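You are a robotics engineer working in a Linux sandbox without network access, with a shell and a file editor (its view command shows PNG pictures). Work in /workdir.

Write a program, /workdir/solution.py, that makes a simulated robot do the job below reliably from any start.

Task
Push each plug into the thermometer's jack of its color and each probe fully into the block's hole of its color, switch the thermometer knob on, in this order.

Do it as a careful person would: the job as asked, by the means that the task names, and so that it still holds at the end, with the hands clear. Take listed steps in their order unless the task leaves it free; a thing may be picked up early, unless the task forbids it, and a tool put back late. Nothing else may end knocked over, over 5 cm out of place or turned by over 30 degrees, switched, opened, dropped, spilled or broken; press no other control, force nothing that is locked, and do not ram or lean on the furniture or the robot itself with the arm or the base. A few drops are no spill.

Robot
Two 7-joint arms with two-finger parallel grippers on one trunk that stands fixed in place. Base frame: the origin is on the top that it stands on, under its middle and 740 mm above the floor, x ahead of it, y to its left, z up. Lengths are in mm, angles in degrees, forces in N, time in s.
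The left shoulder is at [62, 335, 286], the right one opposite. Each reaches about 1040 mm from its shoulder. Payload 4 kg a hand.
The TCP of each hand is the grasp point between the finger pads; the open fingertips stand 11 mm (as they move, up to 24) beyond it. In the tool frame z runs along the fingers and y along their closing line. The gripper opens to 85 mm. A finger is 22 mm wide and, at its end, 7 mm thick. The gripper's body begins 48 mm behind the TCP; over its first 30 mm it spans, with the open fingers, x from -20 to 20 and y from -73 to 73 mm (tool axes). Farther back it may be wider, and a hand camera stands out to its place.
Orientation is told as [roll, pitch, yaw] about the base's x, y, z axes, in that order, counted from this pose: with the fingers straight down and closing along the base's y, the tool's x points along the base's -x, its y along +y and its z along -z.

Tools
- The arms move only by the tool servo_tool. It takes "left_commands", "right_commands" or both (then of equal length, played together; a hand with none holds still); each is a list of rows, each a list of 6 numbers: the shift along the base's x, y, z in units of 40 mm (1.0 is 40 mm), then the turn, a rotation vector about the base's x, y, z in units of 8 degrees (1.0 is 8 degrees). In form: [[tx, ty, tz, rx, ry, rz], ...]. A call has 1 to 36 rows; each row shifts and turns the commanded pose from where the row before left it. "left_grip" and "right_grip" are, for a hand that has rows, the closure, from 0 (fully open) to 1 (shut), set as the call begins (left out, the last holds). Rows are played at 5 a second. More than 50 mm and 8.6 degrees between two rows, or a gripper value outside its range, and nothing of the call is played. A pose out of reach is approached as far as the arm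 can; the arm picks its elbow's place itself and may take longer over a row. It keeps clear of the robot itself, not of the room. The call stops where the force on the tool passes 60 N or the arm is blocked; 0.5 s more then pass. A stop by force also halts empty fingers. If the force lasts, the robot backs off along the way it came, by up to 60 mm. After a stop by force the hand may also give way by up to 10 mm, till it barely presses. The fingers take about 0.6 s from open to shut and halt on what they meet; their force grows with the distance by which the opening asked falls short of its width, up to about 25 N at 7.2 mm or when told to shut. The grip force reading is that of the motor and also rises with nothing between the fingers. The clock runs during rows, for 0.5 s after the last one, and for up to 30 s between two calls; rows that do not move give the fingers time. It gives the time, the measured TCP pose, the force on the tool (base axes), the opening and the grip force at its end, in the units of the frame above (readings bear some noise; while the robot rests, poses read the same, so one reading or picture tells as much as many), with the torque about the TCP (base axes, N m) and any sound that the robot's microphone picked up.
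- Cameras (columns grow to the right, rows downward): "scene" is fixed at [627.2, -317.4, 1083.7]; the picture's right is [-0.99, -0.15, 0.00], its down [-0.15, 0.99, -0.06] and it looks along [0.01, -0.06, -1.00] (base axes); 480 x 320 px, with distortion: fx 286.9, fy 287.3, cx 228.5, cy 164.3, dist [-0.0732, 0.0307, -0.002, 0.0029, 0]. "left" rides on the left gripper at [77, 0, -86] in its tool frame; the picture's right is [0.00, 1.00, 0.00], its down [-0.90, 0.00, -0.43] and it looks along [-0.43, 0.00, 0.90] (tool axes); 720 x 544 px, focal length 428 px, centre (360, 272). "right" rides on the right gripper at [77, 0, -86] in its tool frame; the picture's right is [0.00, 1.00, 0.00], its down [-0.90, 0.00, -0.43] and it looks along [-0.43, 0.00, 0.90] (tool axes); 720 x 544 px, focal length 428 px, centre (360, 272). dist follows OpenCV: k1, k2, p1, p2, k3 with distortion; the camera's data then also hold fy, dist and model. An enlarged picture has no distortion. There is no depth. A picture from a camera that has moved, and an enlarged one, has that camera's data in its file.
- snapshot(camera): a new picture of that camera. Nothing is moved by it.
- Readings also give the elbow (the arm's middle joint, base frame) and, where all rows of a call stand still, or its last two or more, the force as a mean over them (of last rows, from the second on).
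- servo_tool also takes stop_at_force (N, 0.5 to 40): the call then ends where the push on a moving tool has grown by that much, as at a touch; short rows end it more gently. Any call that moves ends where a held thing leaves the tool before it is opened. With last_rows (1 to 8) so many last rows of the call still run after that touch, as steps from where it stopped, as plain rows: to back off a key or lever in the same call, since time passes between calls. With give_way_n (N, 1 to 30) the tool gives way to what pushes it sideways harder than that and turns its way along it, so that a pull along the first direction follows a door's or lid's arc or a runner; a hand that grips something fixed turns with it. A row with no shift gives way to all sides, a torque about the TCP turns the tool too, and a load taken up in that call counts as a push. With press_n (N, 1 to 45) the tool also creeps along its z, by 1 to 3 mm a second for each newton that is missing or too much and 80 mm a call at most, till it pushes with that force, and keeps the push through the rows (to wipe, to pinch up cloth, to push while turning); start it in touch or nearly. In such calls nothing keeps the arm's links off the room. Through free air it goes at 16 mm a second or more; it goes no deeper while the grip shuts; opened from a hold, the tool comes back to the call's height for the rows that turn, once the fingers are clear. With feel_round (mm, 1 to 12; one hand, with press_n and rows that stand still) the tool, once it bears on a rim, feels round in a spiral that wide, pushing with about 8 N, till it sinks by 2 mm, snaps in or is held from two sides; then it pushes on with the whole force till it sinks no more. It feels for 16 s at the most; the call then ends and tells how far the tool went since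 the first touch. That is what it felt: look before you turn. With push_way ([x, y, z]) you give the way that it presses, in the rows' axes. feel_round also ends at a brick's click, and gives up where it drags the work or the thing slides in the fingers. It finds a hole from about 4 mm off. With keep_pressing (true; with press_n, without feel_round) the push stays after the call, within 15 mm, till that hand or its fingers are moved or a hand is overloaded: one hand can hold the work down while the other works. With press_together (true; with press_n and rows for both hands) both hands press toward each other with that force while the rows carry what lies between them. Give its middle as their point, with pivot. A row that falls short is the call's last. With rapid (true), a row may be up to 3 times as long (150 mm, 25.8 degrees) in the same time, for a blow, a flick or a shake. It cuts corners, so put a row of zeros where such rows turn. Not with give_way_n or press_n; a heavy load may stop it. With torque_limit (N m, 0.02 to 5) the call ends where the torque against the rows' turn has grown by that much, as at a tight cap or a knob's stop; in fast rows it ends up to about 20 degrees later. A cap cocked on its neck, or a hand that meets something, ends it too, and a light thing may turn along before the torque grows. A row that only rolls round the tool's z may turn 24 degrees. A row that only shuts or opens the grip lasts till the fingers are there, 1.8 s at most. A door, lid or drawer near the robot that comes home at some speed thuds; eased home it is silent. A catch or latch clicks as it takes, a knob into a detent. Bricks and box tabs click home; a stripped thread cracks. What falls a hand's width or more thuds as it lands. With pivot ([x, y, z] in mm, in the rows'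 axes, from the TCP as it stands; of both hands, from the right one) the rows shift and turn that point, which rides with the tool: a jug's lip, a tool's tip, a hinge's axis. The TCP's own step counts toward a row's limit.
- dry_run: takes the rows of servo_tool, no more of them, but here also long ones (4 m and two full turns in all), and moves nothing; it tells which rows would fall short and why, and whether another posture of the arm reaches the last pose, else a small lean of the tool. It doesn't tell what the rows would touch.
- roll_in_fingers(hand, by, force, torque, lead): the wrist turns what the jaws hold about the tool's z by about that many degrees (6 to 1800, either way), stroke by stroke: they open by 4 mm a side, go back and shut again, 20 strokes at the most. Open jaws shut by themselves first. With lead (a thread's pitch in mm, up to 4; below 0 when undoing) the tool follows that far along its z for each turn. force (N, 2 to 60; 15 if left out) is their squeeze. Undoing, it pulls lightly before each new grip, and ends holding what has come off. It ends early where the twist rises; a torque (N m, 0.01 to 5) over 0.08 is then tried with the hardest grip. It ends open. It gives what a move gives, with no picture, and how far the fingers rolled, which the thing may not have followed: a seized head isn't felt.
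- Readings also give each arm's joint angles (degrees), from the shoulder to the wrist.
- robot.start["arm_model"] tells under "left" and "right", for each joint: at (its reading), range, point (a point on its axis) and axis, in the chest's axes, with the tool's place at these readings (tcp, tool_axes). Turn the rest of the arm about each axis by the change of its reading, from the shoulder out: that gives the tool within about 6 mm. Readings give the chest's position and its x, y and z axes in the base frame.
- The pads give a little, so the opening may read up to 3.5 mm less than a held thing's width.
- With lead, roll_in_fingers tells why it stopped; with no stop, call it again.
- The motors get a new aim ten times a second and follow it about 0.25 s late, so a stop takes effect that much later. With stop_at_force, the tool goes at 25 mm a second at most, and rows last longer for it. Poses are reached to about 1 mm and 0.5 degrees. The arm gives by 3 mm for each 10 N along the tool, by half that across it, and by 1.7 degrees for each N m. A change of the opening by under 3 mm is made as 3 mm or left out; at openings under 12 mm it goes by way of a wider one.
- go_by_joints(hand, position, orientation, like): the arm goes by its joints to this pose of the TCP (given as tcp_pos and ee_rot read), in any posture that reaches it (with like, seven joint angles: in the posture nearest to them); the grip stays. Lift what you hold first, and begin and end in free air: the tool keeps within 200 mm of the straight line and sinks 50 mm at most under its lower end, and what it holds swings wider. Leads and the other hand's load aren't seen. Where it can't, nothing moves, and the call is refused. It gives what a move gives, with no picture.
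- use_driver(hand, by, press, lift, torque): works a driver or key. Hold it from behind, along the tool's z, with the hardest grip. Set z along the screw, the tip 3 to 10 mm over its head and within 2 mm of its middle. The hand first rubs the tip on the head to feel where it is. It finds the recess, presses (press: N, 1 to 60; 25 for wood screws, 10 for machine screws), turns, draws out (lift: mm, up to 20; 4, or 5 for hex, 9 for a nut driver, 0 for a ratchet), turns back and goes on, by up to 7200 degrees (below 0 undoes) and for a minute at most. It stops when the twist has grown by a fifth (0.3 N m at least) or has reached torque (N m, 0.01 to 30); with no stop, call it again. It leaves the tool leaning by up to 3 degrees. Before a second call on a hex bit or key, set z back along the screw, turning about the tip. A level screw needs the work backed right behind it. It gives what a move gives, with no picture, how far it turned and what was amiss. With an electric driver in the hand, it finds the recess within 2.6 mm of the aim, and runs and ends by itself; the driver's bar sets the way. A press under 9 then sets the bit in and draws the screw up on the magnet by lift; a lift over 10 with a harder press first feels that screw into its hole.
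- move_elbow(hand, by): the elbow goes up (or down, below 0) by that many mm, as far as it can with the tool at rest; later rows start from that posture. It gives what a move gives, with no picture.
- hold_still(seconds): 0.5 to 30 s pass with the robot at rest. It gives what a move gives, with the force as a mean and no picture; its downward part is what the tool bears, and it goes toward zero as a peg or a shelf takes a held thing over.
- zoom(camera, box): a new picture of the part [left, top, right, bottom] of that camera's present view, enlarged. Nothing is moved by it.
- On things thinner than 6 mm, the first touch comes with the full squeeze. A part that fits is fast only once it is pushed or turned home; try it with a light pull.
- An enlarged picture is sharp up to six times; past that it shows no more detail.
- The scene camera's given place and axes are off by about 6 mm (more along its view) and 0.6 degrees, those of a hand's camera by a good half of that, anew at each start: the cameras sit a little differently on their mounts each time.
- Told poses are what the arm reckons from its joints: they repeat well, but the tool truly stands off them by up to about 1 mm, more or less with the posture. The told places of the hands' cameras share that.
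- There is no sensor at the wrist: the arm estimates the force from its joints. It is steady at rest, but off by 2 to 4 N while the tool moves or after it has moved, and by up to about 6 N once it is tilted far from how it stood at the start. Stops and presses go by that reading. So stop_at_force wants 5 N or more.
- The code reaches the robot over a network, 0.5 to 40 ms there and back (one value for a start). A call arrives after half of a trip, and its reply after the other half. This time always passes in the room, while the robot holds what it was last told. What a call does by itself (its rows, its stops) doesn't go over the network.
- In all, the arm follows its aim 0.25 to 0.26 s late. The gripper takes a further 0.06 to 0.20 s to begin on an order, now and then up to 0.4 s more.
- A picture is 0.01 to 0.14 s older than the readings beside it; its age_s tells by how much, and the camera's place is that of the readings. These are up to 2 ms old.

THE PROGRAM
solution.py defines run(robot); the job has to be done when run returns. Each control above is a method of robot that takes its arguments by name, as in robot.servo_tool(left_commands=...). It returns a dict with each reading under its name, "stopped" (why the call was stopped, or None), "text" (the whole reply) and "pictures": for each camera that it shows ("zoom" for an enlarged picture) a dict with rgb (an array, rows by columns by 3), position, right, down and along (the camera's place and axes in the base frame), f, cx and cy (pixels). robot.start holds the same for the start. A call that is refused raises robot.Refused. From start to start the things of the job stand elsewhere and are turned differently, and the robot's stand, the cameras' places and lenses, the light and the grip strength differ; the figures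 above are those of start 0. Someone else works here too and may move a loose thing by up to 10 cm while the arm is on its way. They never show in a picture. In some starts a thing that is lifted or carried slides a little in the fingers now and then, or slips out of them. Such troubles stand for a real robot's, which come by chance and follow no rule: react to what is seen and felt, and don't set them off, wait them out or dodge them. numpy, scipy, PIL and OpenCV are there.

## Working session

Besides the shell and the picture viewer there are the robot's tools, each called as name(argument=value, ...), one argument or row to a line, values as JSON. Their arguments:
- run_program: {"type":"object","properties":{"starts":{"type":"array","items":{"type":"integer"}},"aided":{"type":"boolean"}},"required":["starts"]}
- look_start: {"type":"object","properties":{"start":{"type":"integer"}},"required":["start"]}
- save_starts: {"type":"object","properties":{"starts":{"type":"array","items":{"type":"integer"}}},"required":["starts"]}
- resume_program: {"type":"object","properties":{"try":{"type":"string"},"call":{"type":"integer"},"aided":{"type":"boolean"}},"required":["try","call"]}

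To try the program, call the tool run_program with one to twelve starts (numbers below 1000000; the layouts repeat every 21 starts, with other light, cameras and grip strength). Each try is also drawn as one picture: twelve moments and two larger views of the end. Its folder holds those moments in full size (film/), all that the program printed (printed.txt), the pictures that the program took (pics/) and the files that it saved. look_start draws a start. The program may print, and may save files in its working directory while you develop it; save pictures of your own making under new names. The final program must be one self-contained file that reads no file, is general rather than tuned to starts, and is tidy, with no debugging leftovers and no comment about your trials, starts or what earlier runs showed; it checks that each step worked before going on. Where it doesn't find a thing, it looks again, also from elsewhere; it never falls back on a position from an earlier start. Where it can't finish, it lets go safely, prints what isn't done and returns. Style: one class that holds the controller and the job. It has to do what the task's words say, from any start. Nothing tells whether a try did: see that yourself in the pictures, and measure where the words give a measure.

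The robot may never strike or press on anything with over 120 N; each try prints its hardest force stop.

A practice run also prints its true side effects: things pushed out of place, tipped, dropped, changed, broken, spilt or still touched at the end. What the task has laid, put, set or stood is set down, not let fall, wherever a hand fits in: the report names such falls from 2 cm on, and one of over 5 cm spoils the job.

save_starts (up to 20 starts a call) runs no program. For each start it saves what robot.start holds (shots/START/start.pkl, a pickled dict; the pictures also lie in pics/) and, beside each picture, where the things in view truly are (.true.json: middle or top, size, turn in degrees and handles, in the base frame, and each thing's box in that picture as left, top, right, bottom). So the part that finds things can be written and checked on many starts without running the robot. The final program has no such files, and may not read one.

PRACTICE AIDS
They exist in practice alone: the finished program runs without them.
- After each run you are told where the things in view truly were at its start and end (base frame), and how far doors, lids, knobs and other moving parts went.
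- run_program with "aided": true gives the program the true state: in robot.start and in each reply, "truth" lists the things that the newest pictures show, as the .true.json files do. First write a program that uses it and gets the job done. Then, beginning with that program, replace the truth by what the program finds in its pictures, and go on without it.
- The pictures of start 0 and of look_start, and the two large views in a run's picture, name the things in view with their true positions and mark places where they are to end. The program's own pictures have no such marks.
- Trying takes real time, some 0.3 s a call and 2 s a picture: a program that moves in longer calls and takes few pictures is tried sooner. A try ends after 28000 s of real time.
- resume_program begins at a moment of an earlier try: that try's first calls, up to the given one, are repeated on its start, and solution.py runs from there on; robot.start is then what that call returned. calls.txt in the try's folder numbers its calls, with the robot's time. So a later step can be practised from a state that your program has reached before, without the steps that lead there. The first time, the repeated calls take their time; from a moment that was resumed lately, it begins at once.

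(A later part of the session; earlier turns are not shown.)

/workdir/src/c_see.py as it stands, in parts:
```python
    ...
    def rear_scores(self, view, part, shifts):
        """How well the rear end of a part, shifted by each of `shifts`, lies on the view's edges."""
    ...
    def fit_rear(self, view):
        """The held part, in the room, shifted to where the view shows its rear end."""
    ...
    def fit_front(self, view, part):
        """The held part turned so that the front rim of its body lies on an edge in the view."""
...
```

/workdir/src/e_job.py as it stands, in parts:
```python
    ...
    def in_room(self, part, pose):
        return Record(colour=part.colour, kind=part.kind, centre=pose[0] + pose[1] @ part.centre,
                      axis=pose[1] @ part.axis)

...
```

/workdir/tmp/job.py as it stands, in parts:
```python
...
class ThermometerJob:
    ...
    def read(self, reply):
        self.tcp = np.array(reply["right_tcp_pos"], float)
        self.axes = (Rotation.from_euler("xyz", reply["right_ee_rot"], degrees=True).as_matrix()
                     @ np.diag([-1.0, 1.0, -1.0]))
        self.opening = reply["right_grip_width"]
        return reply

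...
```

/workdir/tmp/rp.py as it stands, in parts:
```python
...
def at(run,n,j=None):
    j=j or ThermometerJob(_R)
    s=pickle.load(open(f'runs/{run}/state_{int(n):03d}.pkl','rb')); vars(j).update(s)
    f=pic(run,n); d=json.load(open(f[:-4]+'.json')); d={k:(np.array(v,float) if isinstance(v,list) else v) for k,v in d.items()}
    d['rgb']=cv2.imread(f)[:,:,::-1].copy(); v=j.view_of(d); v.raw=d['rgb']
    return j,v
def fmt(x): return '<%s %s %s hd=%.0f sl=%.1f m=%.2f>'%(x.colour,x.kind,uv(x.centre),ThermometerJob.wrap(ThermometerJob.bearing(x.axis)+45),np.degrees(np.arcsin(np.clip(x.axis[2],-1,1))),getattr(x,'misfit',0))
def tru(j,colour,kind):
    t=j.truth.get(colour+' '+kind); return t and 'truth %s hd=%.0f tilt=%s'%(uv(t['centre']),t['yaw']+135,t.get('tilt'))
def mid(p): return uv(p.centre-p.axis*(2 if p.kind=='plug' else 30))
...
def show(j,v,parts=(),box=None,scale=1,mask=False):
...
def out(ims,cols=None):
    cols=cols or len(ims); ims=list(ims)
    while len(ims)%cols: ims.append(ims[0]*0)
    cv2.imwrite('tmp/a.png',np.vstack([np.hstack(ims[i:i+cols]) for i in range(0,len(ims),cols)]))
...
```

```bash
cd /workdir; cat > tmp/seats.py <<'E'
import sys,re
# seats.py run [k...]: prints the k-th seat sections
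L=open(f'runs/{sys.argv[1]}/log.txt').read().split('\n'); ks=list(map(int,sys.argv[2:])); k=-1;on=False
for l in L:
    if l.startswith('> seat'): k+=1; on=(not ks or k in ks)
    elif l.startswith('> '): on=False
    if on: print(re.sub(r'stopped in row \d+ \(right hand\)','STOP',re.sub(r' q \[[^\]]*\]| servo| push_wa=\[0, 0, -1\]|command=','',l))[:150])
E
python3 tmp/seats.py 009_start10 0 1 2 3
```

```text
> seat ()
    #28 t=60 17 [696.6 114.4 134.6] F [ 0.5 -1.1 -2.5] w 12.0 
    #29 snapshot right
< measure_held <green plug c=[695.7 138.  136.7] hd=-87 sl=84>
  truth [695.8 134.4 118. ] hd 88.0 tilt 1 err [-0.1  3.9 16.7]
    #30 t=62 8 [694.9 178.4  77.3] F [1.  3.7 1.1] w 12.0 
    #31 snapshot right
< measure_held <green plug c=[694.  198.5  61.9] hd=-108 sl=89>
  truth [693.7 197.3  59. ] hd 89.0 tilt 7 err [0.4 1.2 0.9]
< find_hole None
    #32 t=63 1 [694.9 173.9  88.3] F [ 0.5  0.4 -1.3] w 12.0 
    #33 t=65 5 stop_at=6 [694.8 174.4  79.2] F [ 0.2 -0.1 -0.7] w 12.0 
    #34 t=66 2 [695.3 174.4  81.4] F [ 1.2 -0.8 -1.9] w 12.0 
    #35 t=67 2 [695.8 175.9  80.4] F [ 1.2 -0.5 -1.1] w 12.0 
    #36 t=68 2 [695.  175.7  80.3] F [ 1.2 -0.6 -1.6] w 12.0 
    #37 t=68 2 [694.9 175.8  80.2] F [ 1.2 -0.6 -1.6] w 12.0 
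    #38 snapshot right
    #39 t=70 6 stop_at=6 [695.2 174.8  78.5] F [ 1.1 -0.4 -1.1] w 12.0 STOP: the force on the tool changed by as much as was asked; the 
    #40 t=87 3 press_n=20 feel_ro=4 [700.7 173.9  72.3] F [ 1.1 -0.3  6.1] w 11.6 
    #41 t=90 10 press_n=20 [700.8 174.2  71.6] F [-1.7  2.2 18.1] w 11.6 
    #42 snapshot right
    #43 t=92 3 grip=0.71 [700.5 174.1  70.9] F [-0.  -0.3 -1.5] w 24.8 
    #44 t=93 3 [701.8 134.7  85.6] F [ 0.7  0.3 -1.2] w 24.8 
    #45 snapshot right
< standing_out None
!! seat it did not go in
    #46 t=94 3 grip=0.0 [701.  135.   85.2] F [ 0.8  0.5 -1.4] w 85.2 
> seat ()
    #133 t=254 17 [782.4 118.4 134.1] F [-1.   0.3 -2.6] w 11.6 
    #134 snapshot right
< measure_held <purple plug c=[780.9 142.4 136.2] hd=-88 sl=84>
  truth [782.1 138.6 119. ] hd 84.0 tilt 1 err [-1.2  4.  15.2]
    #135 t=256 8 [779.4 180.9  76.7] F [ 0.5 -0.4 -1.6] w 11.6 
    #136 snapshot right
< measure_held <purple plug c=[778.7 200.9  61.5] hd=-94 sl=89>
  truth [778.5 200.1  60. ] hd 84.0 tilt 6 err [ 0.2  0.8 -0.5]
< find_hole None
    #137 t=257 1 [778.7 178.9  88.6] F [-0.1 -0.8 -2.9] w 11.6 
    #138 t=259 5 stop_at=6 [779.2 179.   80.2] F [ 1.  -1.3 -2.1] w 11.6 
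    #139 t=260 2 [779.2 179.3  80.2] F [ 0.6 -1.6 -2. ] w 11.6 
    #140 snapshot right
    #141 t=261 6 stop_at=6 [779.2 179.5  77. ] F [ 1.3 -1.3 -0.4] w 11.6 STOP: the force on the tool changed by as much as was asked; the 
    #142 t=278 3 press_n=20 feel_ro=4 [777.  179.7  71.6] F [ 0.8 -1.1  6.6] w 11.6 
    #143 t=281 10 press_n=20 [776.  187.8  61.8] F [ 1.5  1.  14.8] w 11.6 
    #144 snapshot right
    #145 t=283 3 grip=0.71 [775.9 187.7  60.8] F [-0.3 -0.9 -0.6] w 24.8 
    #146 t=284 3 [773.6 146.2  76.7] F [ 0.2 -0.4 -1.3] w 24.8 
    #147 snapshot right
< standing_out None
!! seat it did not go in
    #148 t=286 3 grip=0.0 [774.3 147.2  76.8] F [-0.  -0.6 -0.8] w 85.2 
> seat ()
    #218 t=403 19 [669.8 114.6 133.5] F [ 0.6 -0.5 -2.2] w 11.6 
    #219 snapshot right
< measure_held <yellow plug c=[664.8 136.2 134.4] hd=-77 sl=71>
  truth [665.4 135.1 117. ] hd 112.0 tilt 0 err [-0.7  1.8 15.5]
    #220 t=406 8 [653.4 178.5  81.9] F [-0.7  0.4 -2.4] w 11.6 
    #221 snapshot right
< measure_held <yellow plug c=[652.8 197.2  60.7] hd=-87 sl=90>
  truth [652.7 193.   60. ] hd 102.0 tilt 19 err [ 0.1  4.2 -1.3]
< find_hole None
    #222 t=407 1 [652.7 175.4  95.2] F [-0.8  0.8 -1.5] w 11.6 
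    #223 t=408 5 stop_at=6 [653.1 175.2  86.7] F [-0.5  0.1 -0.9] w 11.6 
    #224 t=409 2 [652.5 176.4  86.7] F [-0.2 -0.2 -1.5] w 11.6 
    #225 t=410 2 [652.9 175.2  85.5] F [-0.4 -0.4 -1.6] w 11.6 
    #226 t=411 2 [653.7 175.7  86.6] F [ 0.2 -0.1 -2.7] w 11.6 
    #227 t=412 2 [652.1 176.5  86.5] F [ 0.2 -0.2 -2.6] w 11.6 
    #228 snapshot right
    #229 t=414 6 stop_at=6 [652.4 176.1  80.4] F [-0.1 -0.1 -1.5] w 11.6 STOP: the force on the tool changed by as much as was asked; the 
    #230 t=421 3 press_n=20 feel_ro=4 [651.4 183.   71. ] F [0.5 1.3 7.2] w 11.6 STOP: it sank and bears again, or is held from two sides; the com
    #231 t=423 10 press_n=20 [651.5 189.1  59. ] F [-1.5  2.2 12.6] w 11.6 
    #232 snapshot right
    #233 t=425 3 grip=0.71 [651.3 189.   59.1] F [-0.7 -1.3 -2. ] w 24.4 
    #234 t=426 3 [652.3 150.8  77.7] F [ 0.4 -1.  -1.9] w 24.4 
    #235 snapshot right
< standing_out None
!! seat it did not go in
    #236 t=428 3 grip=0.0 [652.2 151.   77.3] F [ 0.2 -0.9 -1.7] w 85.2 
> seat ()
    #324 t=585 19 [627.8 111.7 133.9] F [-0.1 -0.9 -3.5] w 11.6 
    #325 snapshot right
< measure_held <red plug c=[624.4 126.7 135.5] hd=103 sl=87>
  truth [623.7 131.5 118. ] hd 93.0 tilt 1 err [ 0.8 -4.9 15.5]
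    #326 t=588 9 [612.6 181.1  74.3] F [ 0.1 -1.7  1.2] w 11.6 
    #327 snapshot right
< measure_held <red plug c=[608.4 199.4  64.9] hd=-68 sl=89>
  truth [608.1 202.2  60. ] hd 93.0 tilt 3 err [ 0.2 -2.8  2.9]
< find_hole [610.6 191.1  34. ]
    #328 t=589 1 [614.1 172.3  82.3] F [ 1.  -1.7 -3.4] w 11.6 
    #329 t=591 5 stop_at=6 [614.5 172.8  74.7] F [ 0.9 -1.2 -0.2] w 11.6 
    #330 t=592 2 [614.5 172.8  74.7] F [ 0.8 -1.3 -0.3] w 11.6 
    #331 snapshot right
    #332 t=593 6 stop_at=6 [614.5 172.5  74.6] F [ 0.9 -1.1 -1.9] w 11.6 STOP: the force on the tool changed by as much as was asked; the 
    #333 t=601 3 press_n=20 feel_ro=4 [617.2 168.   65.1] F [ 0.3 -2.3  5.5] w 11.6 STOP: it sank and bears again, or is held from two sides; the com
    #334 t=604 10 press_n=20 [616.9 168.6  58. ] F [ 0.3 -3.3 15.3] w 11.6  heard: snap
    #335 snapshot right
    #336 t=606 3 grip=0.71 [616.7 168.6  57.7] F [ 1.7 -2.3 -1.7] w 24.8 
    #337 t=607 3 [626.9 127.   63.2] F [-0.4 -1.6 -3.3] w 24.8 
    #338 snapshot right
< standing_out -1.50
    #339 t=608 3 grip=0.0 [626.6 126.9  63.3] F [-0.6 -1.5 -3.2] w 85.2 
```

```bash
cd /workdir; cat > tmp/t3.py <<'E'
from rp import *
ims=[]
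for a in sys.argv[1:]:
    if ':' in a: run,a=a.split(':')
    j,v=at(run,a)
    p0=j.in_room(j.held,v.tool); p=j.fit_rear(v); q=j.fit_front(v,p)
    print(a,fmt(p0),fmt(p),fmt(q),mid(q),tru(j,p.colour,p.kind),j.rear_scores(v,p0,np.zeros((1,3))))
    ims.append(show(j,v,[p0,q],(300,250,420,430),2.2))
out(ims)
E
python3 tmp/t3.py 009_start10:29 134 219 325 31 221
```

```text
29 <green plug [695.8 135.2 121.6] hd=45 sl=89.9 m=0.00> <green plug [695.7 136.5 136.6] hd=45 sl=89.9 m=0.22> <green plug [695.7 138.  136.7] hd=-87 sl=83.6 m=0.00> [695.7 138.3 134.7] truth [695.8 134.4 118. ] hd=88 tilt=1 [0.5]
134 <purple plug [781.5 139.2 121.1] hd=92 sl=89.9 m=0.00> <purple plug [781.  141.  136.1] hd=92 sl=89.9 m=0.23> <purple plug [780.9 142.4 136.2] hd=-88 sl=84.1 m=0.00> [780.9 142.6 134.2] truth [782.1 138.6 119. ] hd=84 tilt=1 [0.4]
219 <yellow plug [665.3 135.1 121.6] hd=-23 sl=89.8 m=0.00> <yellow plug [665.8 131.9 133.6] hd=-23 sl=89.8 m=0.28> <yellow plug [664.8 136.2 134.4] hd=-77 sl=71.4 m=0.00> [664.7 136.9 132.5] truth [665.4 135.1 117. ] hd=112 tilt=0 [0.3]
325 <red plug [623.2 132.3 122. ] hd=128 sl=89.9 m=0.00> <red plug [624.3 127.4 135.5] hd=128 sl=89.9 m=0.22> <red plug [624.4 126.7 135.5] hd=103 sl=86.9 m=0.00> [624.5 126.6 133.5] truth [623.7 131.5 118. ] hd=93 tilt=1 [0.3]
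31 <green plug [693.8 202.1  76.9] hd=-108 sl=89.5 m=0.00> <green plug [694.  198.5  61.9] hd=-108 sl=89.5 m=0.37> <green plug [694.1 196.9  62. ] hd=94 sl=84.0 m=0.00> [694.1 196.7  60. ] truth [693.7 197.3  59. ] hd=89 tilt=7 [0.1]
221 <yellow plug [652.1 199.8  75.7] hd=-87 sl=89.7 m=0.00> <yellow plug [652.8 197.2  60.7] hd=-87 sl=89.7 m=0.37> <yellow plug [652.7 199.2  60.9] hd=-87 sl=81.2 m=0.00> [652.7 199.6  58.9] truth [652.7 193.   60. ] hd=102 tilt=19 [0.1]
```

View /workdir/tmp/a.png

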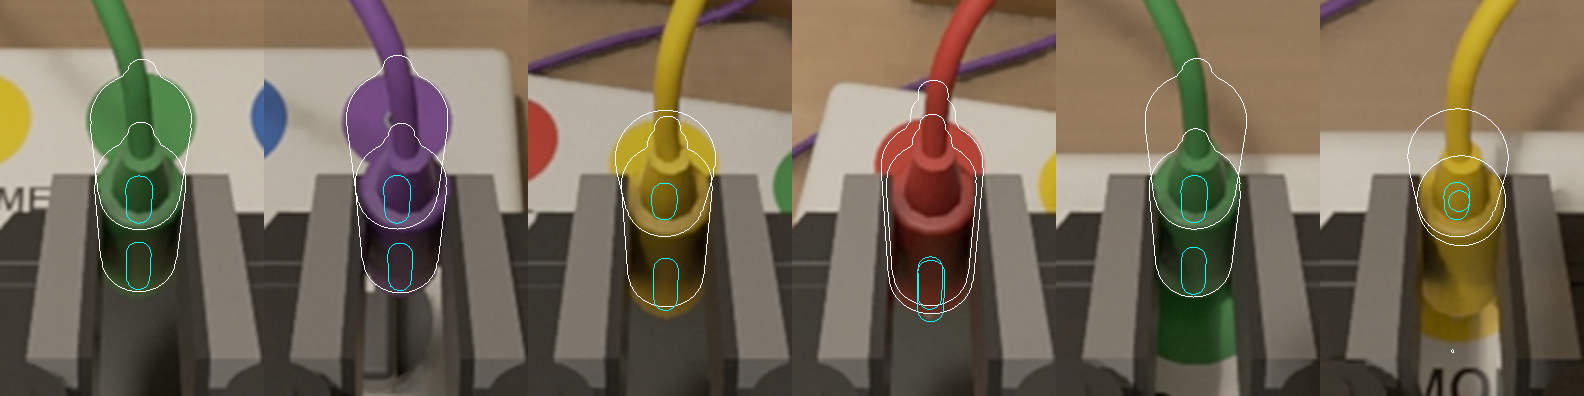

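```bash
cd /workdir && wc -l src/* && cat src/a_head.py src/a2_init.py src/b_geom.py
```

```text
   14 src/a2_init.py
   35 src/a_head.py
   41 src/b_geom.py
  372 src/c_see.py
  267 src/d_move.py
  263 src/e_job.py
   64 src/z_dev.py
 1056 total
"""Plugs five leads into a thermometer, stands their probes in a block and switches it on.

The right arm does the work and finds everything with its hand camera. A plug or probe (a
"part") is gripped from above with the hand leaning toward its cord, so that it can be stood
upright with the hand clear of the work. A part that lies out of reach for that grip is first
fetched and laid down in front of the thermometer. Lengths are in mm and angles in degrees.
"""
from itertools import product
from types import SimpleNamespace as Record

import cv2
import numpy as np
from scipy.optimize import least_squares
from scipy.spatial.transform import Rotation

UP = np.array([0.0, 0.0, 1.0])


class ThermometerJob:
    # Each colour's hue, its tolerance and its vividness, in log-chroma.
    COLOURS = {"red": (8, 26, 0.62), "yellow": (265, 32, 0.42), "green": (200, 36, 0.50),
               "blue": (132, 28, 0.40), "purple": (70, 32, 0.50)}
    # Blurred against wood, these colours pass through grey and lose so many pixels at an edge.
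    THINNING = {"blue": 0.7}
    # The parts: radius and half length of the body, and length of the pin or needle.
    PARTS = {"plug": Record(radius=6.0, half=14.0, pin=14.0),
             "probe": Record(radius=7.0, half=20.0, pin=70.0)}
    # Thermometer and block: height, and reach in front of and behind the row of sockets.
    RACKS = {"plug": Record(top=34.0, front=84.0, back=20.0),
             "probe": Record(top=80.0, front=30.0, back=30.0)}
    RACK_HALF, SOCKET_STEP, DISC_RADIUS = 115.0, 42.0, 14.0
    KNOB_PLACE, KNOB_TOP = (78.0, -52.0), 53.0
    TABLE_DEPTH = 425.0
    CAMERA = np.array([77.0, 0.0, -86.0])

    class Setback(Exception):
        """A step did not work out and has to be tried afresh."""

    def __init__(self, robot):
        self.robot = robot
        model = robot.start["arm_model"]["right"]
        joints = np.array(model["point"] + [model["tcp"]]) + robot.start["chest position"]
        self.shoulder = np.array([*joints[0, :2], joints[1, 2]])
        self.upper, self.fore, self.hand = np.linalg.norm(np.diff(joints[1::2], axis=0), axis=1)
        self.mount = np.zeros(6)
        self.table, self.held = None, None
        self.racks, self.loose, self.seated = {}, {}, set()
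        self.read(robot.start)

    # ------------------------------------------------------------------ geometry

    @staticmethod
    def unit(vector):
        return vector / np.linalg.norm(vector, axis=-1, keepdims=True)

    @staticmethod
    def heading(angle):
        angle = np.radians(angle)
        return np.stack([np.cos(angle), np.sin(angle), np.zeros_like(angle)], -1)

    @staticmethod
    def bearing(vector):
        return float(np.degrees(np.arctan2(vector[1], vector[0])))

    @staticmethod
    def wrap(angle):
        return (angle + 180) % 360 - 180

    @staticmethod
    def turn(axis, angle):
        return Rotation.from_rotvec(np.radians(angle) * np.asarray(axis, float)).as_matrix()

    @staticmethod
    def angle_between(a, b):
        return float(np.degrees(np.arctan2(np.linalg.norm(np.cross(a, b)), a @ b)))

    @staticmethod
    def leaning(axis, side, lean):
        """Tool axes for a hand on `side` of a rod, leaning toward `axis`, its camera's side."""
        cos, sin = np.cos(np.radians(lean)), np.sin(np.radians(lean))
        x, z = axis * cos - side * sin, -side * cos - axis * sin
        return np.stack([x, np.cross(z, x), z], 1)

    def on_rack(self, rack, along, behind=0.0):
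        """A point of a rack's top, measured from the middle of its row of sockets."""
        return rack.centre + along * self.heading(rack.yaw) + behind * self.heading(rack.yaw + 90)

    def socket(self, rack, colour):
        return self.on_rack(rack, (rack.order.index(colour) - 2) * self.SOCKET_STEP)
```

```bash
cd /workdir && cat src/c_see.py
```

```text
    # ------------------------------------------------------------------ pictures

    def view_of(self, picture):
        """A picture with its camera, a soft mask for each colour and the fingers' shadow."""
        rgb = cv2.GaussianBlur(picture["rgb"].astype(np.float32), (0, 0), 0.7) + 6
        red, blue = np.log(rgb[..., 0] / rgb[..., 1]), np.log(rgb[..., 2] / rgb[..., 1])
        wood = np.clip((0.35 * red - 0.6 * blue) / 0.4825, 0, 1)
        vivid = np.hypot(red - 0.35 * wood, blue + 0.6 * wood)
        hue = np.degrees(np.arctan2(blue + 0.3, red - 0.2))
        masks = {name: np.clip((vivid / level - 0.3) / 0.7, 0, 1)
                 * (np.abs(self.wrap(hue - middle)) < width)
                 for name, (middle, width, level) in self.COLOURS.items()}
        rows, columns = np.indices(red.shape) + 0.5
        rays = self.unit(np.dstack([columns - picture["cx"], rows - picture["cy"],
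                                    np.full(red.shape, picture["f"])]))
        told = np.stack([picture[name] for name in ("right", "down", "along")], 1)
        view = Record(rgb=np.sqrt(rgb), shade=np.log(rgb.mean(2)), masks=masks, rays=rays,
                      f=picture["f"], middle=np.array([picture["cx"], picture["cy"]]) - 0.5,
                      told_origin=np.array(picture["position"]), told_axes=told,
                      tool=(self.tcp, self.axes))
        view.origin, view.axes = self.mounted(view, self.mount)
        in_tool = rays @ (self.axes.T @ view.axes).T
        origin = (view.origin - self.tcp) @ self.axes
        hidden = np.zeros(red.shape, bool)
        for face in (12.0, -12.0):
            reach = (face - origin[0]) / np.minimum(in_tool[..., 0], -1e-3)
            y, z = (origin[k] + reach * in_tool[..., k] for k in (1, 2))
            hidden |= (z < self.finger_reach(self.opening) + 1) & (np.abs(y) > self.opening / 2 - 0.7)
        view.open = (~hidden).astype(np.float32)
        return view

    @staticmethod
    def finger_reach(opening):
        """How far the fingertips stand beyond the TCP."""
        return float(np.interp(opening, [12, 34, 60, 85], [24, 23.3, 19, 11]))

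    @staticmethod
    def mounted(view, mount):
        """The camera's place and axes, corrected for how it sits on its mount."""
        return (view.told_origin + view.told_axes @ mount[:3],
                view.told_axes @ Rotation.from_rotvec(mount[3:], degrees=True).as_matrix())

    @staticmethod
    def project(view, points):
        local = (points - view.origin) @ view.axes
        return view.f * local[..., :2] / np.maximum(local[..., 2:], 1.0) + view.middle

    def sample(self, view, image, points):
        """The image's values at a two-dimensional array of points in the room."""
        pixels = np.clip(self.project(view, points), -9, 9999).astype(np.float32)
        return cv2.remap(image, pixels[..., 0], pixels[..., 1], cv2.INTER_LINEAR)

    def plane_grid(self, centre, half, step=1.0, yaw=0.0):
        """A level square of points; columns run along `yaw` and rows to its left."""
        span = np.arange(-half, half + step / 2, step)
        return (centre + span[None, :, None] * self.heading(yaw)
                + span[:, None, None] * self.heading(yaw + 90))

    @staticmethod
    def on_level(origin, rays, height):
        return origin + rays * ((height - origin[2]) / np.minimum(rays[..., 2:], -1e-3))

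    # ------------------------------------------------------------------ thermometer and block

    def find_rack(self, view, kind, near, half, known=None):
        """Finds a row of five coloured discs at the height of this rack, or returns None."""
        size, step = self.RACKS[kind], 2.0
        grid = self.plane_grid(np.array([near[0], near[1], size.top]), half + 100, step)
        radius = np.hypot(*np.mgrid[-10:11, -10:11]) * step
        inside, ring = (radius > 5) & (radius < 13), (radius > 15.5) & (radius < 20)
        kernel = (inside / inside.sum() - ring / ring.sum()).astype(np.float32)
        discs = {name: cv2.filter2D(self.sample(view, mask * view.open, grid), -1, kernel)
                 for name, mask in view.masks.items()}
        slots = [discs[name] for name in known.order] if known else [np.max(list(discs.values()), 0)] * 5
        facing = self.bearing(near - self.shoulder) - 90
        best, count = (0.0,), len(grid) - 100
        for yaw in known.yaw + np.arange(-30, 31, 1.5) if known else facing + np.arange(-90, 90, 1.5):
            shifts = np.round(50 + np.outer(np.arange(-2, 3), self.heading(yaw)[:2])
                              * self.SOCKET_STEP / step).astype(int)
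            total = sum(disc[y:y + count, x:x + count] for disc, (x, y) in zip(slots, shifts))
            y, x = np.unravel_index(total.argmax(), total.shape)
            if total[y, x] > best[0]:
                best = total[y, x], yaw, grid[y + 50, x + 50], shifts + (x, y)
        if best[0] < (1.9 if known else 3.5):
            return None
        order = known.order if known else [max(discs, key=lambda name: discs[name][y, x])
                                           for x, y in best[3]]
        if len(set(order)) < 5:
            return None
        return Record(kind=kind, centre=best[2], yaw=float(best[1]), order=order, **vars(size))

    def disc_middles(self, view, rack):
        """Rays (camera axes) to the middles of the discs whose rims show, and their places."""
        spokes = self.heading(np.arange(0, 360, 7.5))
        radii = self.DISC_RADIUS + np.arange(-4.875, 4, 0.25)
        rays, places = [], []
        for slot, colour in enumerate(rack.order):
            centre = self.socket(rack, colour)
            clear = view.open - sum(mask for name, mask in view.masks.items() if name != colour)
            for _ in range(3):
                points = centre + spokes[:, None] * radii[None, :, None]
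                profile = self.sample(view, view.masks[colour], points)
                level = profile[:, :4].mean(1)
                good = ((level > 0.6) & (profile[:, -4:].mean(1) < 0.15)
                        & (self.sample(view, clear, points).min(1) > 0.6))
                if good.sum() < 12:
                    break
                edge = 0.25 * np.minimum(profile[good] / level[good, None], 1).sum(1) - 4.5
                fit = least_squares(lambda x: np.append(spokes[good, :2] @ x[:2] + x[2] - edge, x[2] / 2),
                                    np.zeros(3), loss="cauchy", f_scale=0.3)
                centre = centre + [*fit.x[:2], 0]
            if good.sum() >= 24 and np.sum(np.abs(fit.fun) < 0.5) >= 22:
                rays.append((centre - view.origin) @ view.axes)
                places.append((slot - 2) * self.SOCKET_STEP)
        return np.reshape(rays, (-1, 3)), np.array(places)

    def disc_errors(self, view, mount, discs, top, pose):
        origin, axes = self.mounted(view, mount)
        points = self.on_level(origin, discs[0] @ axes.T, top)
        return (points[:, :2] - pose[:2] - np.outer(discs[1], self.heading(pose[2])[:2])).ravel()

    def refine_rack(self, view, rack):
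        """The rack fitted to the rims of its discs, or None where too few of them show."""
        discs = self.disc_middles(view, rack)
        if len(discs[1]) < 2:
            return None
        fit = least_squares(lambda pose: self.disc_errors(view, self.mount, discs, rack.top, pose),
                            [*rack.centre[:2], rack.yaw], loss="soft_l1", f_scale=0.4)
        if np.median(np.abs(fit.fun)) > 1.5:
            return None
        return Record(**{**vars(rack), "centre": np.array([*fit.x[:2], rack.top]), "yaw": fit.x[2]})

    def calibrate(self, sightings):
        """Fits the camera's mount to (view, rack) pairs seen from several sides."""
        kinds = list(self.RACKS)
        discs = [self.disc_middles(view, rack) for view, rack in sightings]
        racks = {rack.kind: rack for _, rack in sightings}

        def errors(x):
            poses = dict(zip(kinds, x[6:].reshape(2, 3)))
            return np.concatenate([self.disc_errors(view, x[:6], seen, rack.top, poses[rack.kind])
                                   for (view, rack), seen in zip(sightings, discs)]
                                  + [x[:3] / 3.0, x[3:6] / 0.25])

        start = np.concatenate([self.mount] + [[*racks[kind].centre[:2], racks[kind].yaw]
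                                               for kind in kinds])
        fit = least_squares(errors, start)
        return fit.x[:6], float(np.sqrt(np.mean(fit.fun[:-6] ** 2)))

    def find_table(self, view, rack):
        """The table's front edge: the longest step from dark to bright before the thermometer."""
        best = (0.0,)
        for yaw in rack.yaw + np.arange(-25, 25.1, 0.5):
            grid = self.plane_grid(rack.centre * (1, 1, 0), 330, 3.0, yaw)[:72]
            seen = self.sample(view, view.open, grid) > 0.99
            strip = self.sample(view, view.shade, grid)
            steps = (np.clip(strip[2:] - strip[:-2], -0.5, 0.5) * (seen[2:] & seen[:-2])).sum(1)
            if steps.max() > best[0]:
                best = steps.max(), yaw, grid[steps.argmax() + 1, 110]
        if best[0] < 12:
            return None
        return Record(yaw=best[1], front=best[2], along=self.heading(best[1]),
                      inward=self.heading(best[1] + 90))

    # ------------------------------------------------------------------ plugs and probes

    def outside(self, origin, rays, part, pin=False):
        """How far each ray passes outside a part's coloured outline, or that of its pin."""
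        size = self.PARTS[part.kind]
        offset, cos = origin - part.centre, rays @ part.axis
        sin = np.sqrt(np.maximum(1 - cos ** 2, 1e-6))
        across = np.abs(rays @ np.cross(part.axis, offset)) / sin
        along = (offset @ part.axis - cos * (rays @ offset)) / sin
        end, wide = size.half, 0.65 * size.radius
        pieces = [(2 - end - size.pin, -end, 2.0)] if pin else [
            (-end, end, size.radius), (end, end + 3, wide), (end + 3, end + 6, wide / 2 + 1.2),
            (end + 6, end + 10, 2.5), (end + 10, end + 14, 1.6)]
        return np.min([np.maximum(across - radius,
                                  np.abs(along - (low + high) / 2 * sin) - (high - low) / 2 * sin
                                  - np.abs(cos) * np.sqrt(np.maximum(radius ** 2 - across ** 2, 0)))
                       for low, high, radius in pieces], 0)

    def patch(self, view, part, margin):
        """The pixels round a part that nothing hides: their rays and colour values."""
        distance = np.linalg.norm(part.centre - view.origin)
        x, y = self.project(view, part.centre).astype(int)
        half, stride = int((40 + margin) * 1.5 * view.f / distance), max(1, int(0.6 * view.f / distance))
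        window = np.s_[max(y - half, 0):max(y + half, 0):stride, max(x - half, 0):max(x + half, 0):stride]
        rays = view.rays[window].reshape(-1, 3) @ view.axes.T
        others = sum(mask[window] for name, mask in view.masks.items() if name != part.colour)
        keep = ((view.open[window] - others).ravel() > 0.6) & (self.outside(view.origin, rays, part) < margin)
        return Record(origin=view.origin, rays=rays[keep], pixel=distance / view.f, stride=stride,
                      values=view.masks[part.colour][window].ravel()[keep])

    def fit_outline(self, views, shape, spread):
        """Fits shape(x), a part, to its colour in the views; x stays within about `spread` of 0.

        The part comes back with its misfit (0 is perfect) and the share of it that was seen.
        """
        x = np.zeros(len(spread))
        for blur in (1.5, 0.0):
            patches = [self.patch(view, shape(x), 3 + 3 * blur) for view in views]

            def cover(patch, part):
                gap = self.outside(patch.origin, patch.rays, part) + self.THINNING.get(part.colour, 0) * patch.pixel
                return 0.5 - 0.5 * np.tanh(gap / (2 * max(blur, 0.55 * patch.pixel)))

            def errors(x):
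                part = shape(x)
                return np.concatenate([(cover(p, part) - p.values) * p.pixel * p.stride for p in patches]
                                      + [0.5 * x / spread])

            x = least_squares(errors, x, max_nfev=20, xtol=1e-3, ftol=1e-4, method="lm").x
        part = shape(x)
        patches = [self.patch(view, part, 5) for view in views]
        models = [cover(patch, part) for patch in patches]
        part.misfit = max(float(np.sum((model - patch.values) ** 2) + 1) / (model.sum() + 1)
                          for model, patch in zip(models, patches))
        half = self.PARTS[part.kind].half
        line = part.centre + np.linspace(-half - 3, half + 14, 12)[None, :, None] * part.axis
        part.seen = min(float(self.sample(view, view.open, line).mean()) for view in views)
        return part

    def fit_lying(self, views, part, free):
        """Refines a part's pose; its height and slope are `free` only with two views or more."""
        yaw, slope = self.bearing(part.axis), np.degrees(np.arcsin(part.axis[2]))

        def shape(x):
            rise = np.radians(slope + x[4])
            return Record(colour=part.colour, kind=part.kind, centre=part.centre + x[:3],
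                          axis=self.heading(yaw + x[3]) * np.cos(rise) + UP * np.sin(rise))

        spread = np.array([20, 20, 10, 40, 20] if free else [20, 20, 0.05, 40, 0.1])
        return self.fit_outline(views, shape, spread)

    def within(self, rack, points, margin=0.0):
        """Whether points lie over a rack."""
        offset = points - rack.centre
        behind = offset @ self.heading(rack.yaw + 90)
        return ((np.abs(offset @ self.heading(rack.yaw)) < self.RACK_HALF + margin)
                & (behind > -rack.front - margin) & (behind < rack.back + margin))

    def seated_part(self, colour, kind):
        centre = self.socket(self.racks[kind], colour) + self.PARTS[kind].half * UP
        return Record(colour=colour, kind=kind, centre=centre, axis=UP)

    def find_parts(self, view, colour):
        """The plugs and probes of a colour that lie loose in the view, best fit first."""
        rays = view.rays @ view.axes.T
        mask = (view.masks[colour] * view.open > 0.45) & (rays[..., 2] < -0.25)
        for kind, rack in self.racks.items():
            on_top = self.on_level(view.origin, rays[mask], rack.top)
            loose = np.linalg.norm(on_top - self.socket(rack, colour), axis=1) > self.DISC_RADIUS + 2
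            if (colour, kind) in self.seated:
                loose &= self.outside(view.origin, rays[mask], self.seated_part(colour, kind)) > 2.5
            mask[mask] = loose
        mask = cv2.morphologyEx(mask.astype(np.uint8), cv2.MORPH_CLOSE, np.ones((3, 3), np.uint8))
        pixel = (view.origin[2] - 6) / np.maximum(-rays[..., 2], 0.25) / view.f
        width = cv2.distanceTransform(mask, cv2.DIST_L2, 5) * pixel
        count, labels = cv2.connectedComponents((width > 3.9).astype(np.uint8))
        found = []
        for label in range(1, count):
            blob = rays[labels == label]
            floor = 0.0
            for rack in self.racks.values():
                if self.within(rack, self.on_level(view.origin, blob.mean(0), rack.top + 6)):
                    floor = rack.top
            points = self.on_level(view.origin, blob, floor + 6.5)
            centre = points.mean(0)
            inward = (centre - self.table.front) @ self.table.inward
            if (len(points) < 8 or width[labels == label].max() > 11
                    or not -15 < inward < self.TABLE_DEPTH + 15 or np.ptp(points, axis=0).max() > 80):
                continue
            axis = np.linalg.eigh(np.cov(points.T))[1][:, 2]
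            guesses = [Record(colour=colour, kind=kind, axis=self.heading(self.bearing(axis) + flip),
                              centre=np.array([*centre[:2], floor + size.radius]))
                       for (kind, size), flip in product(self.PARTS.items(), (0, 180))
                       if (colour, kind) not in self.seated]
            fits = [self.fit_lying([view], guess, False) for guess in guesses]
            found += sorted((fit for fit in fits if fit.seen > 0.95), key=lambda fit: fit.misfit)[:1]
        return sorted((part for part in found if part.misfit < 0.25), key=lambda part: part.misfit)

    def swung(self, part, axes, pitch, yaw=0.0):
        """A held part turned about its rear end: within the plane of the pads, and out of it."""
        axis = self.turn(axes[:, 1], pitch) @ part.axis
        axis = self.unit(axis + np.radians(yaw) * axes[:, 1])
        centre = part.centre + self.PARTS[part.kind].half * (part.axis - axis)
        return Record(colour=part.colour, kind=part.kind, centre=centre, axis=axis)

    def rear_scores(self, view, part, shifts):
        """How well the rear end of a part, shifted by each of `shifts`, lies on the view's edges."""
        size = self.PARTS[part.kind]
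        end = part.centre + size.half * part.axis
        across = self.unit(np.cross(part.axis, view.origin - end))
        near = np.cross(across, part.axis)
        arc = np.radians(np.r_[-145:146:10])
        spokes = np.outer(np.cos(arc), near) + np.outer(np.sin(arc), across)
        inner = np.vstack([end + (size.radius - 0.9) * spokes] + [
            end + rise * part.axis + side * (width - 0.8) * across for side in (-1, 1)
            for rise, width in ((7, 3.0), (9, 2.6))])
        outer = inner + 1.6 * np.vstack([spokes, -across, -across, across, across])
        inner, outer = (points + shifts[:, None] for points in (inner, outer))
        edge = np.linalg.norm(self.sample(view, view.rgb, inner) - self.sample(view, view.rgb, outer), axis=2)
        mask = view.masks[part.colour]
        coloured = self.sample(view, mask, inner)
        return (coloured * (np.minimum(edge / 5, 1) + 1 - self.sample(view, mask, outer))).mean(1) / 2

    def fit_rear(self, view):
        """The held part, in the room, shifted to where the view shows its rear end."""
        part = self.in_room(self.held, view.tool)
        ways = np.stack([part.axis, view.tool[1][:, 1], np.cross(part.axis, view.tool[1][:, 1])])
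        steps = np.mgrid[-15:15.1:1.5, -3:3.1:0.25, -5:5.1:0.25].reshape(3, -1).T
        scores = self.rear_scores(view, part, steps @ ways)
        best = np.argmax(scores - 0.01 * np.linalg.norm(steps / (2.0, 2.0, 1.0), axis=1))
        return Record(**{**vars(part), "centre": part.centre + steps[best] @ ways, "misfit": 1 - scores[best]})

    def fit_front(self, view, part):
        """The held part turned so that the front rim of its body lies on an edge in the view."""
        size, axes = self.PARTS[part.kind], view.tool[1]
        arc = np.radians(np.concatenate([np.arange(-55, -24, 5), np.arange(25, 56, 5)]
                                        + [np.arange(-20, 21, 5)] * (part.kind == "plug")))
        pitches, scores = np.arange(-20, 20.1, 0.5), []
        for pitch in pitches:
            trial = self.swung(part, axes, pitch)
            spokes = np.outer(np.cos(arc), np.cross(axes[:, 1], trial.axis)) + np.outer(np.sin(arc), axes[:, 1])
            rim = trial.centre - size.half * trial.axis
            inner, outer = self.sample(view, view.rgb, rim + np.multiply.outer(size.radius + np.array([-0.7, 0.5]), spokes))
            scores.append(np.minimum(np.linalg.norm(outer - inner, axis=1), 6).mean() / (1 + (pitch / 20) ** 2))
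        return self.swung(part, axes, pitches[np.argmax(scores)])

    def find_hole(self, view, colour, near):
        """The middle of a socket's dark hole in its bright rim, or None where it does not show."""
        step = 0.2
        grid = self.plane_grid(near, 13, step)
        radius = np.hypot(*np.mgrid[-30:31, -30:31]) * step

        def mean(image, zone):
            return cv2.filter2D(self.sample(view, image, grid), -1, (zone / zone.sum()).astype(np.float32))[30:-30, 30:-30]

        contrast = mean(view.shade, (radius > 2.3) & (radius < 2.9)) - mean(view.shade, radius < 1.8)
        disc = mean(view.masks[colour], radius > 4) * mean(1 - view.masks[colour], radius < 2.8)
        y, x = np.unravel_index((contrast + disc).argmax(), disc.shape)
        return grid[y + 30, x + 30] if contrast[y, x] > 0.3 and disc[y, x] > 0.3 else None

    def fit_needle(self, view, part, hole):
        """The held probe turned to fit its needle, seen against the disc; None if it ends off it."""
        grid = self.plane_grid(hole, 12.5, 0.5)
        radius = np.linalg.norm(grid - hole, axis=2)
        others = sum(mask for name, mask in view.masks.items() if name != part.colour)
        rays = self.unit(grid - view.origin)
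        keep = ((radius > 3.8) & (radius < 12.5) & (self.sample(view, others, grid) < 0.3)
                & (self.outside(view.origin, rays, part) > 1) & (np.abs((grid - part.centre) @ view.tool[1][:, 1]) < 8))
        rays, bare = rays[keep], 1 - self.sample(view, view.masks[part.colour], grid)[keep]

        def errors(x):
            gap = self.outside(view.origin, rays, self.swung(part, view.tool[1], *x), True)
            return 0.5 - 0.5 * np.tanh(gap / 0.6) - bare

        start = min(product(np.arange(-9, 9.1, 0.5), np.arange(-2, 2.1, 0.5)), key=lambda x: np.sum(errors(x) ** 2))
        fit = least_squares(errors, start)
        found = self.swung(part, view.tool[1], *fit.x)
        end = self.on_level(view.origin, self.unit(self.tip(found) - view.origin), hole[2])
        explained = np.sum(bare ** 2) - np.sum(fit.fun ** 2)
        return found if np.linalg.norm(end - hole) < 11 and explained > 25 else None

    def standing_out(self, view, colour, kind):
        """How far a part stands out of its socket; None if it is not seen standing there."""
        steps = np.mgrid[-1:1.1:0.5, -4:self.PARTS[kind].pin + 1:0.25].reshape(2, -1).T
        ways = np.stack([self.unit(np.cross(UP, view.axes[:, 2])), UP])
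        scores = self.rear_scores(view, self.seated_part(colour, kind), steps @ ways)
        return float(steps[scores.argmax(), 1]) if scores.max() > 0.3 else None
```

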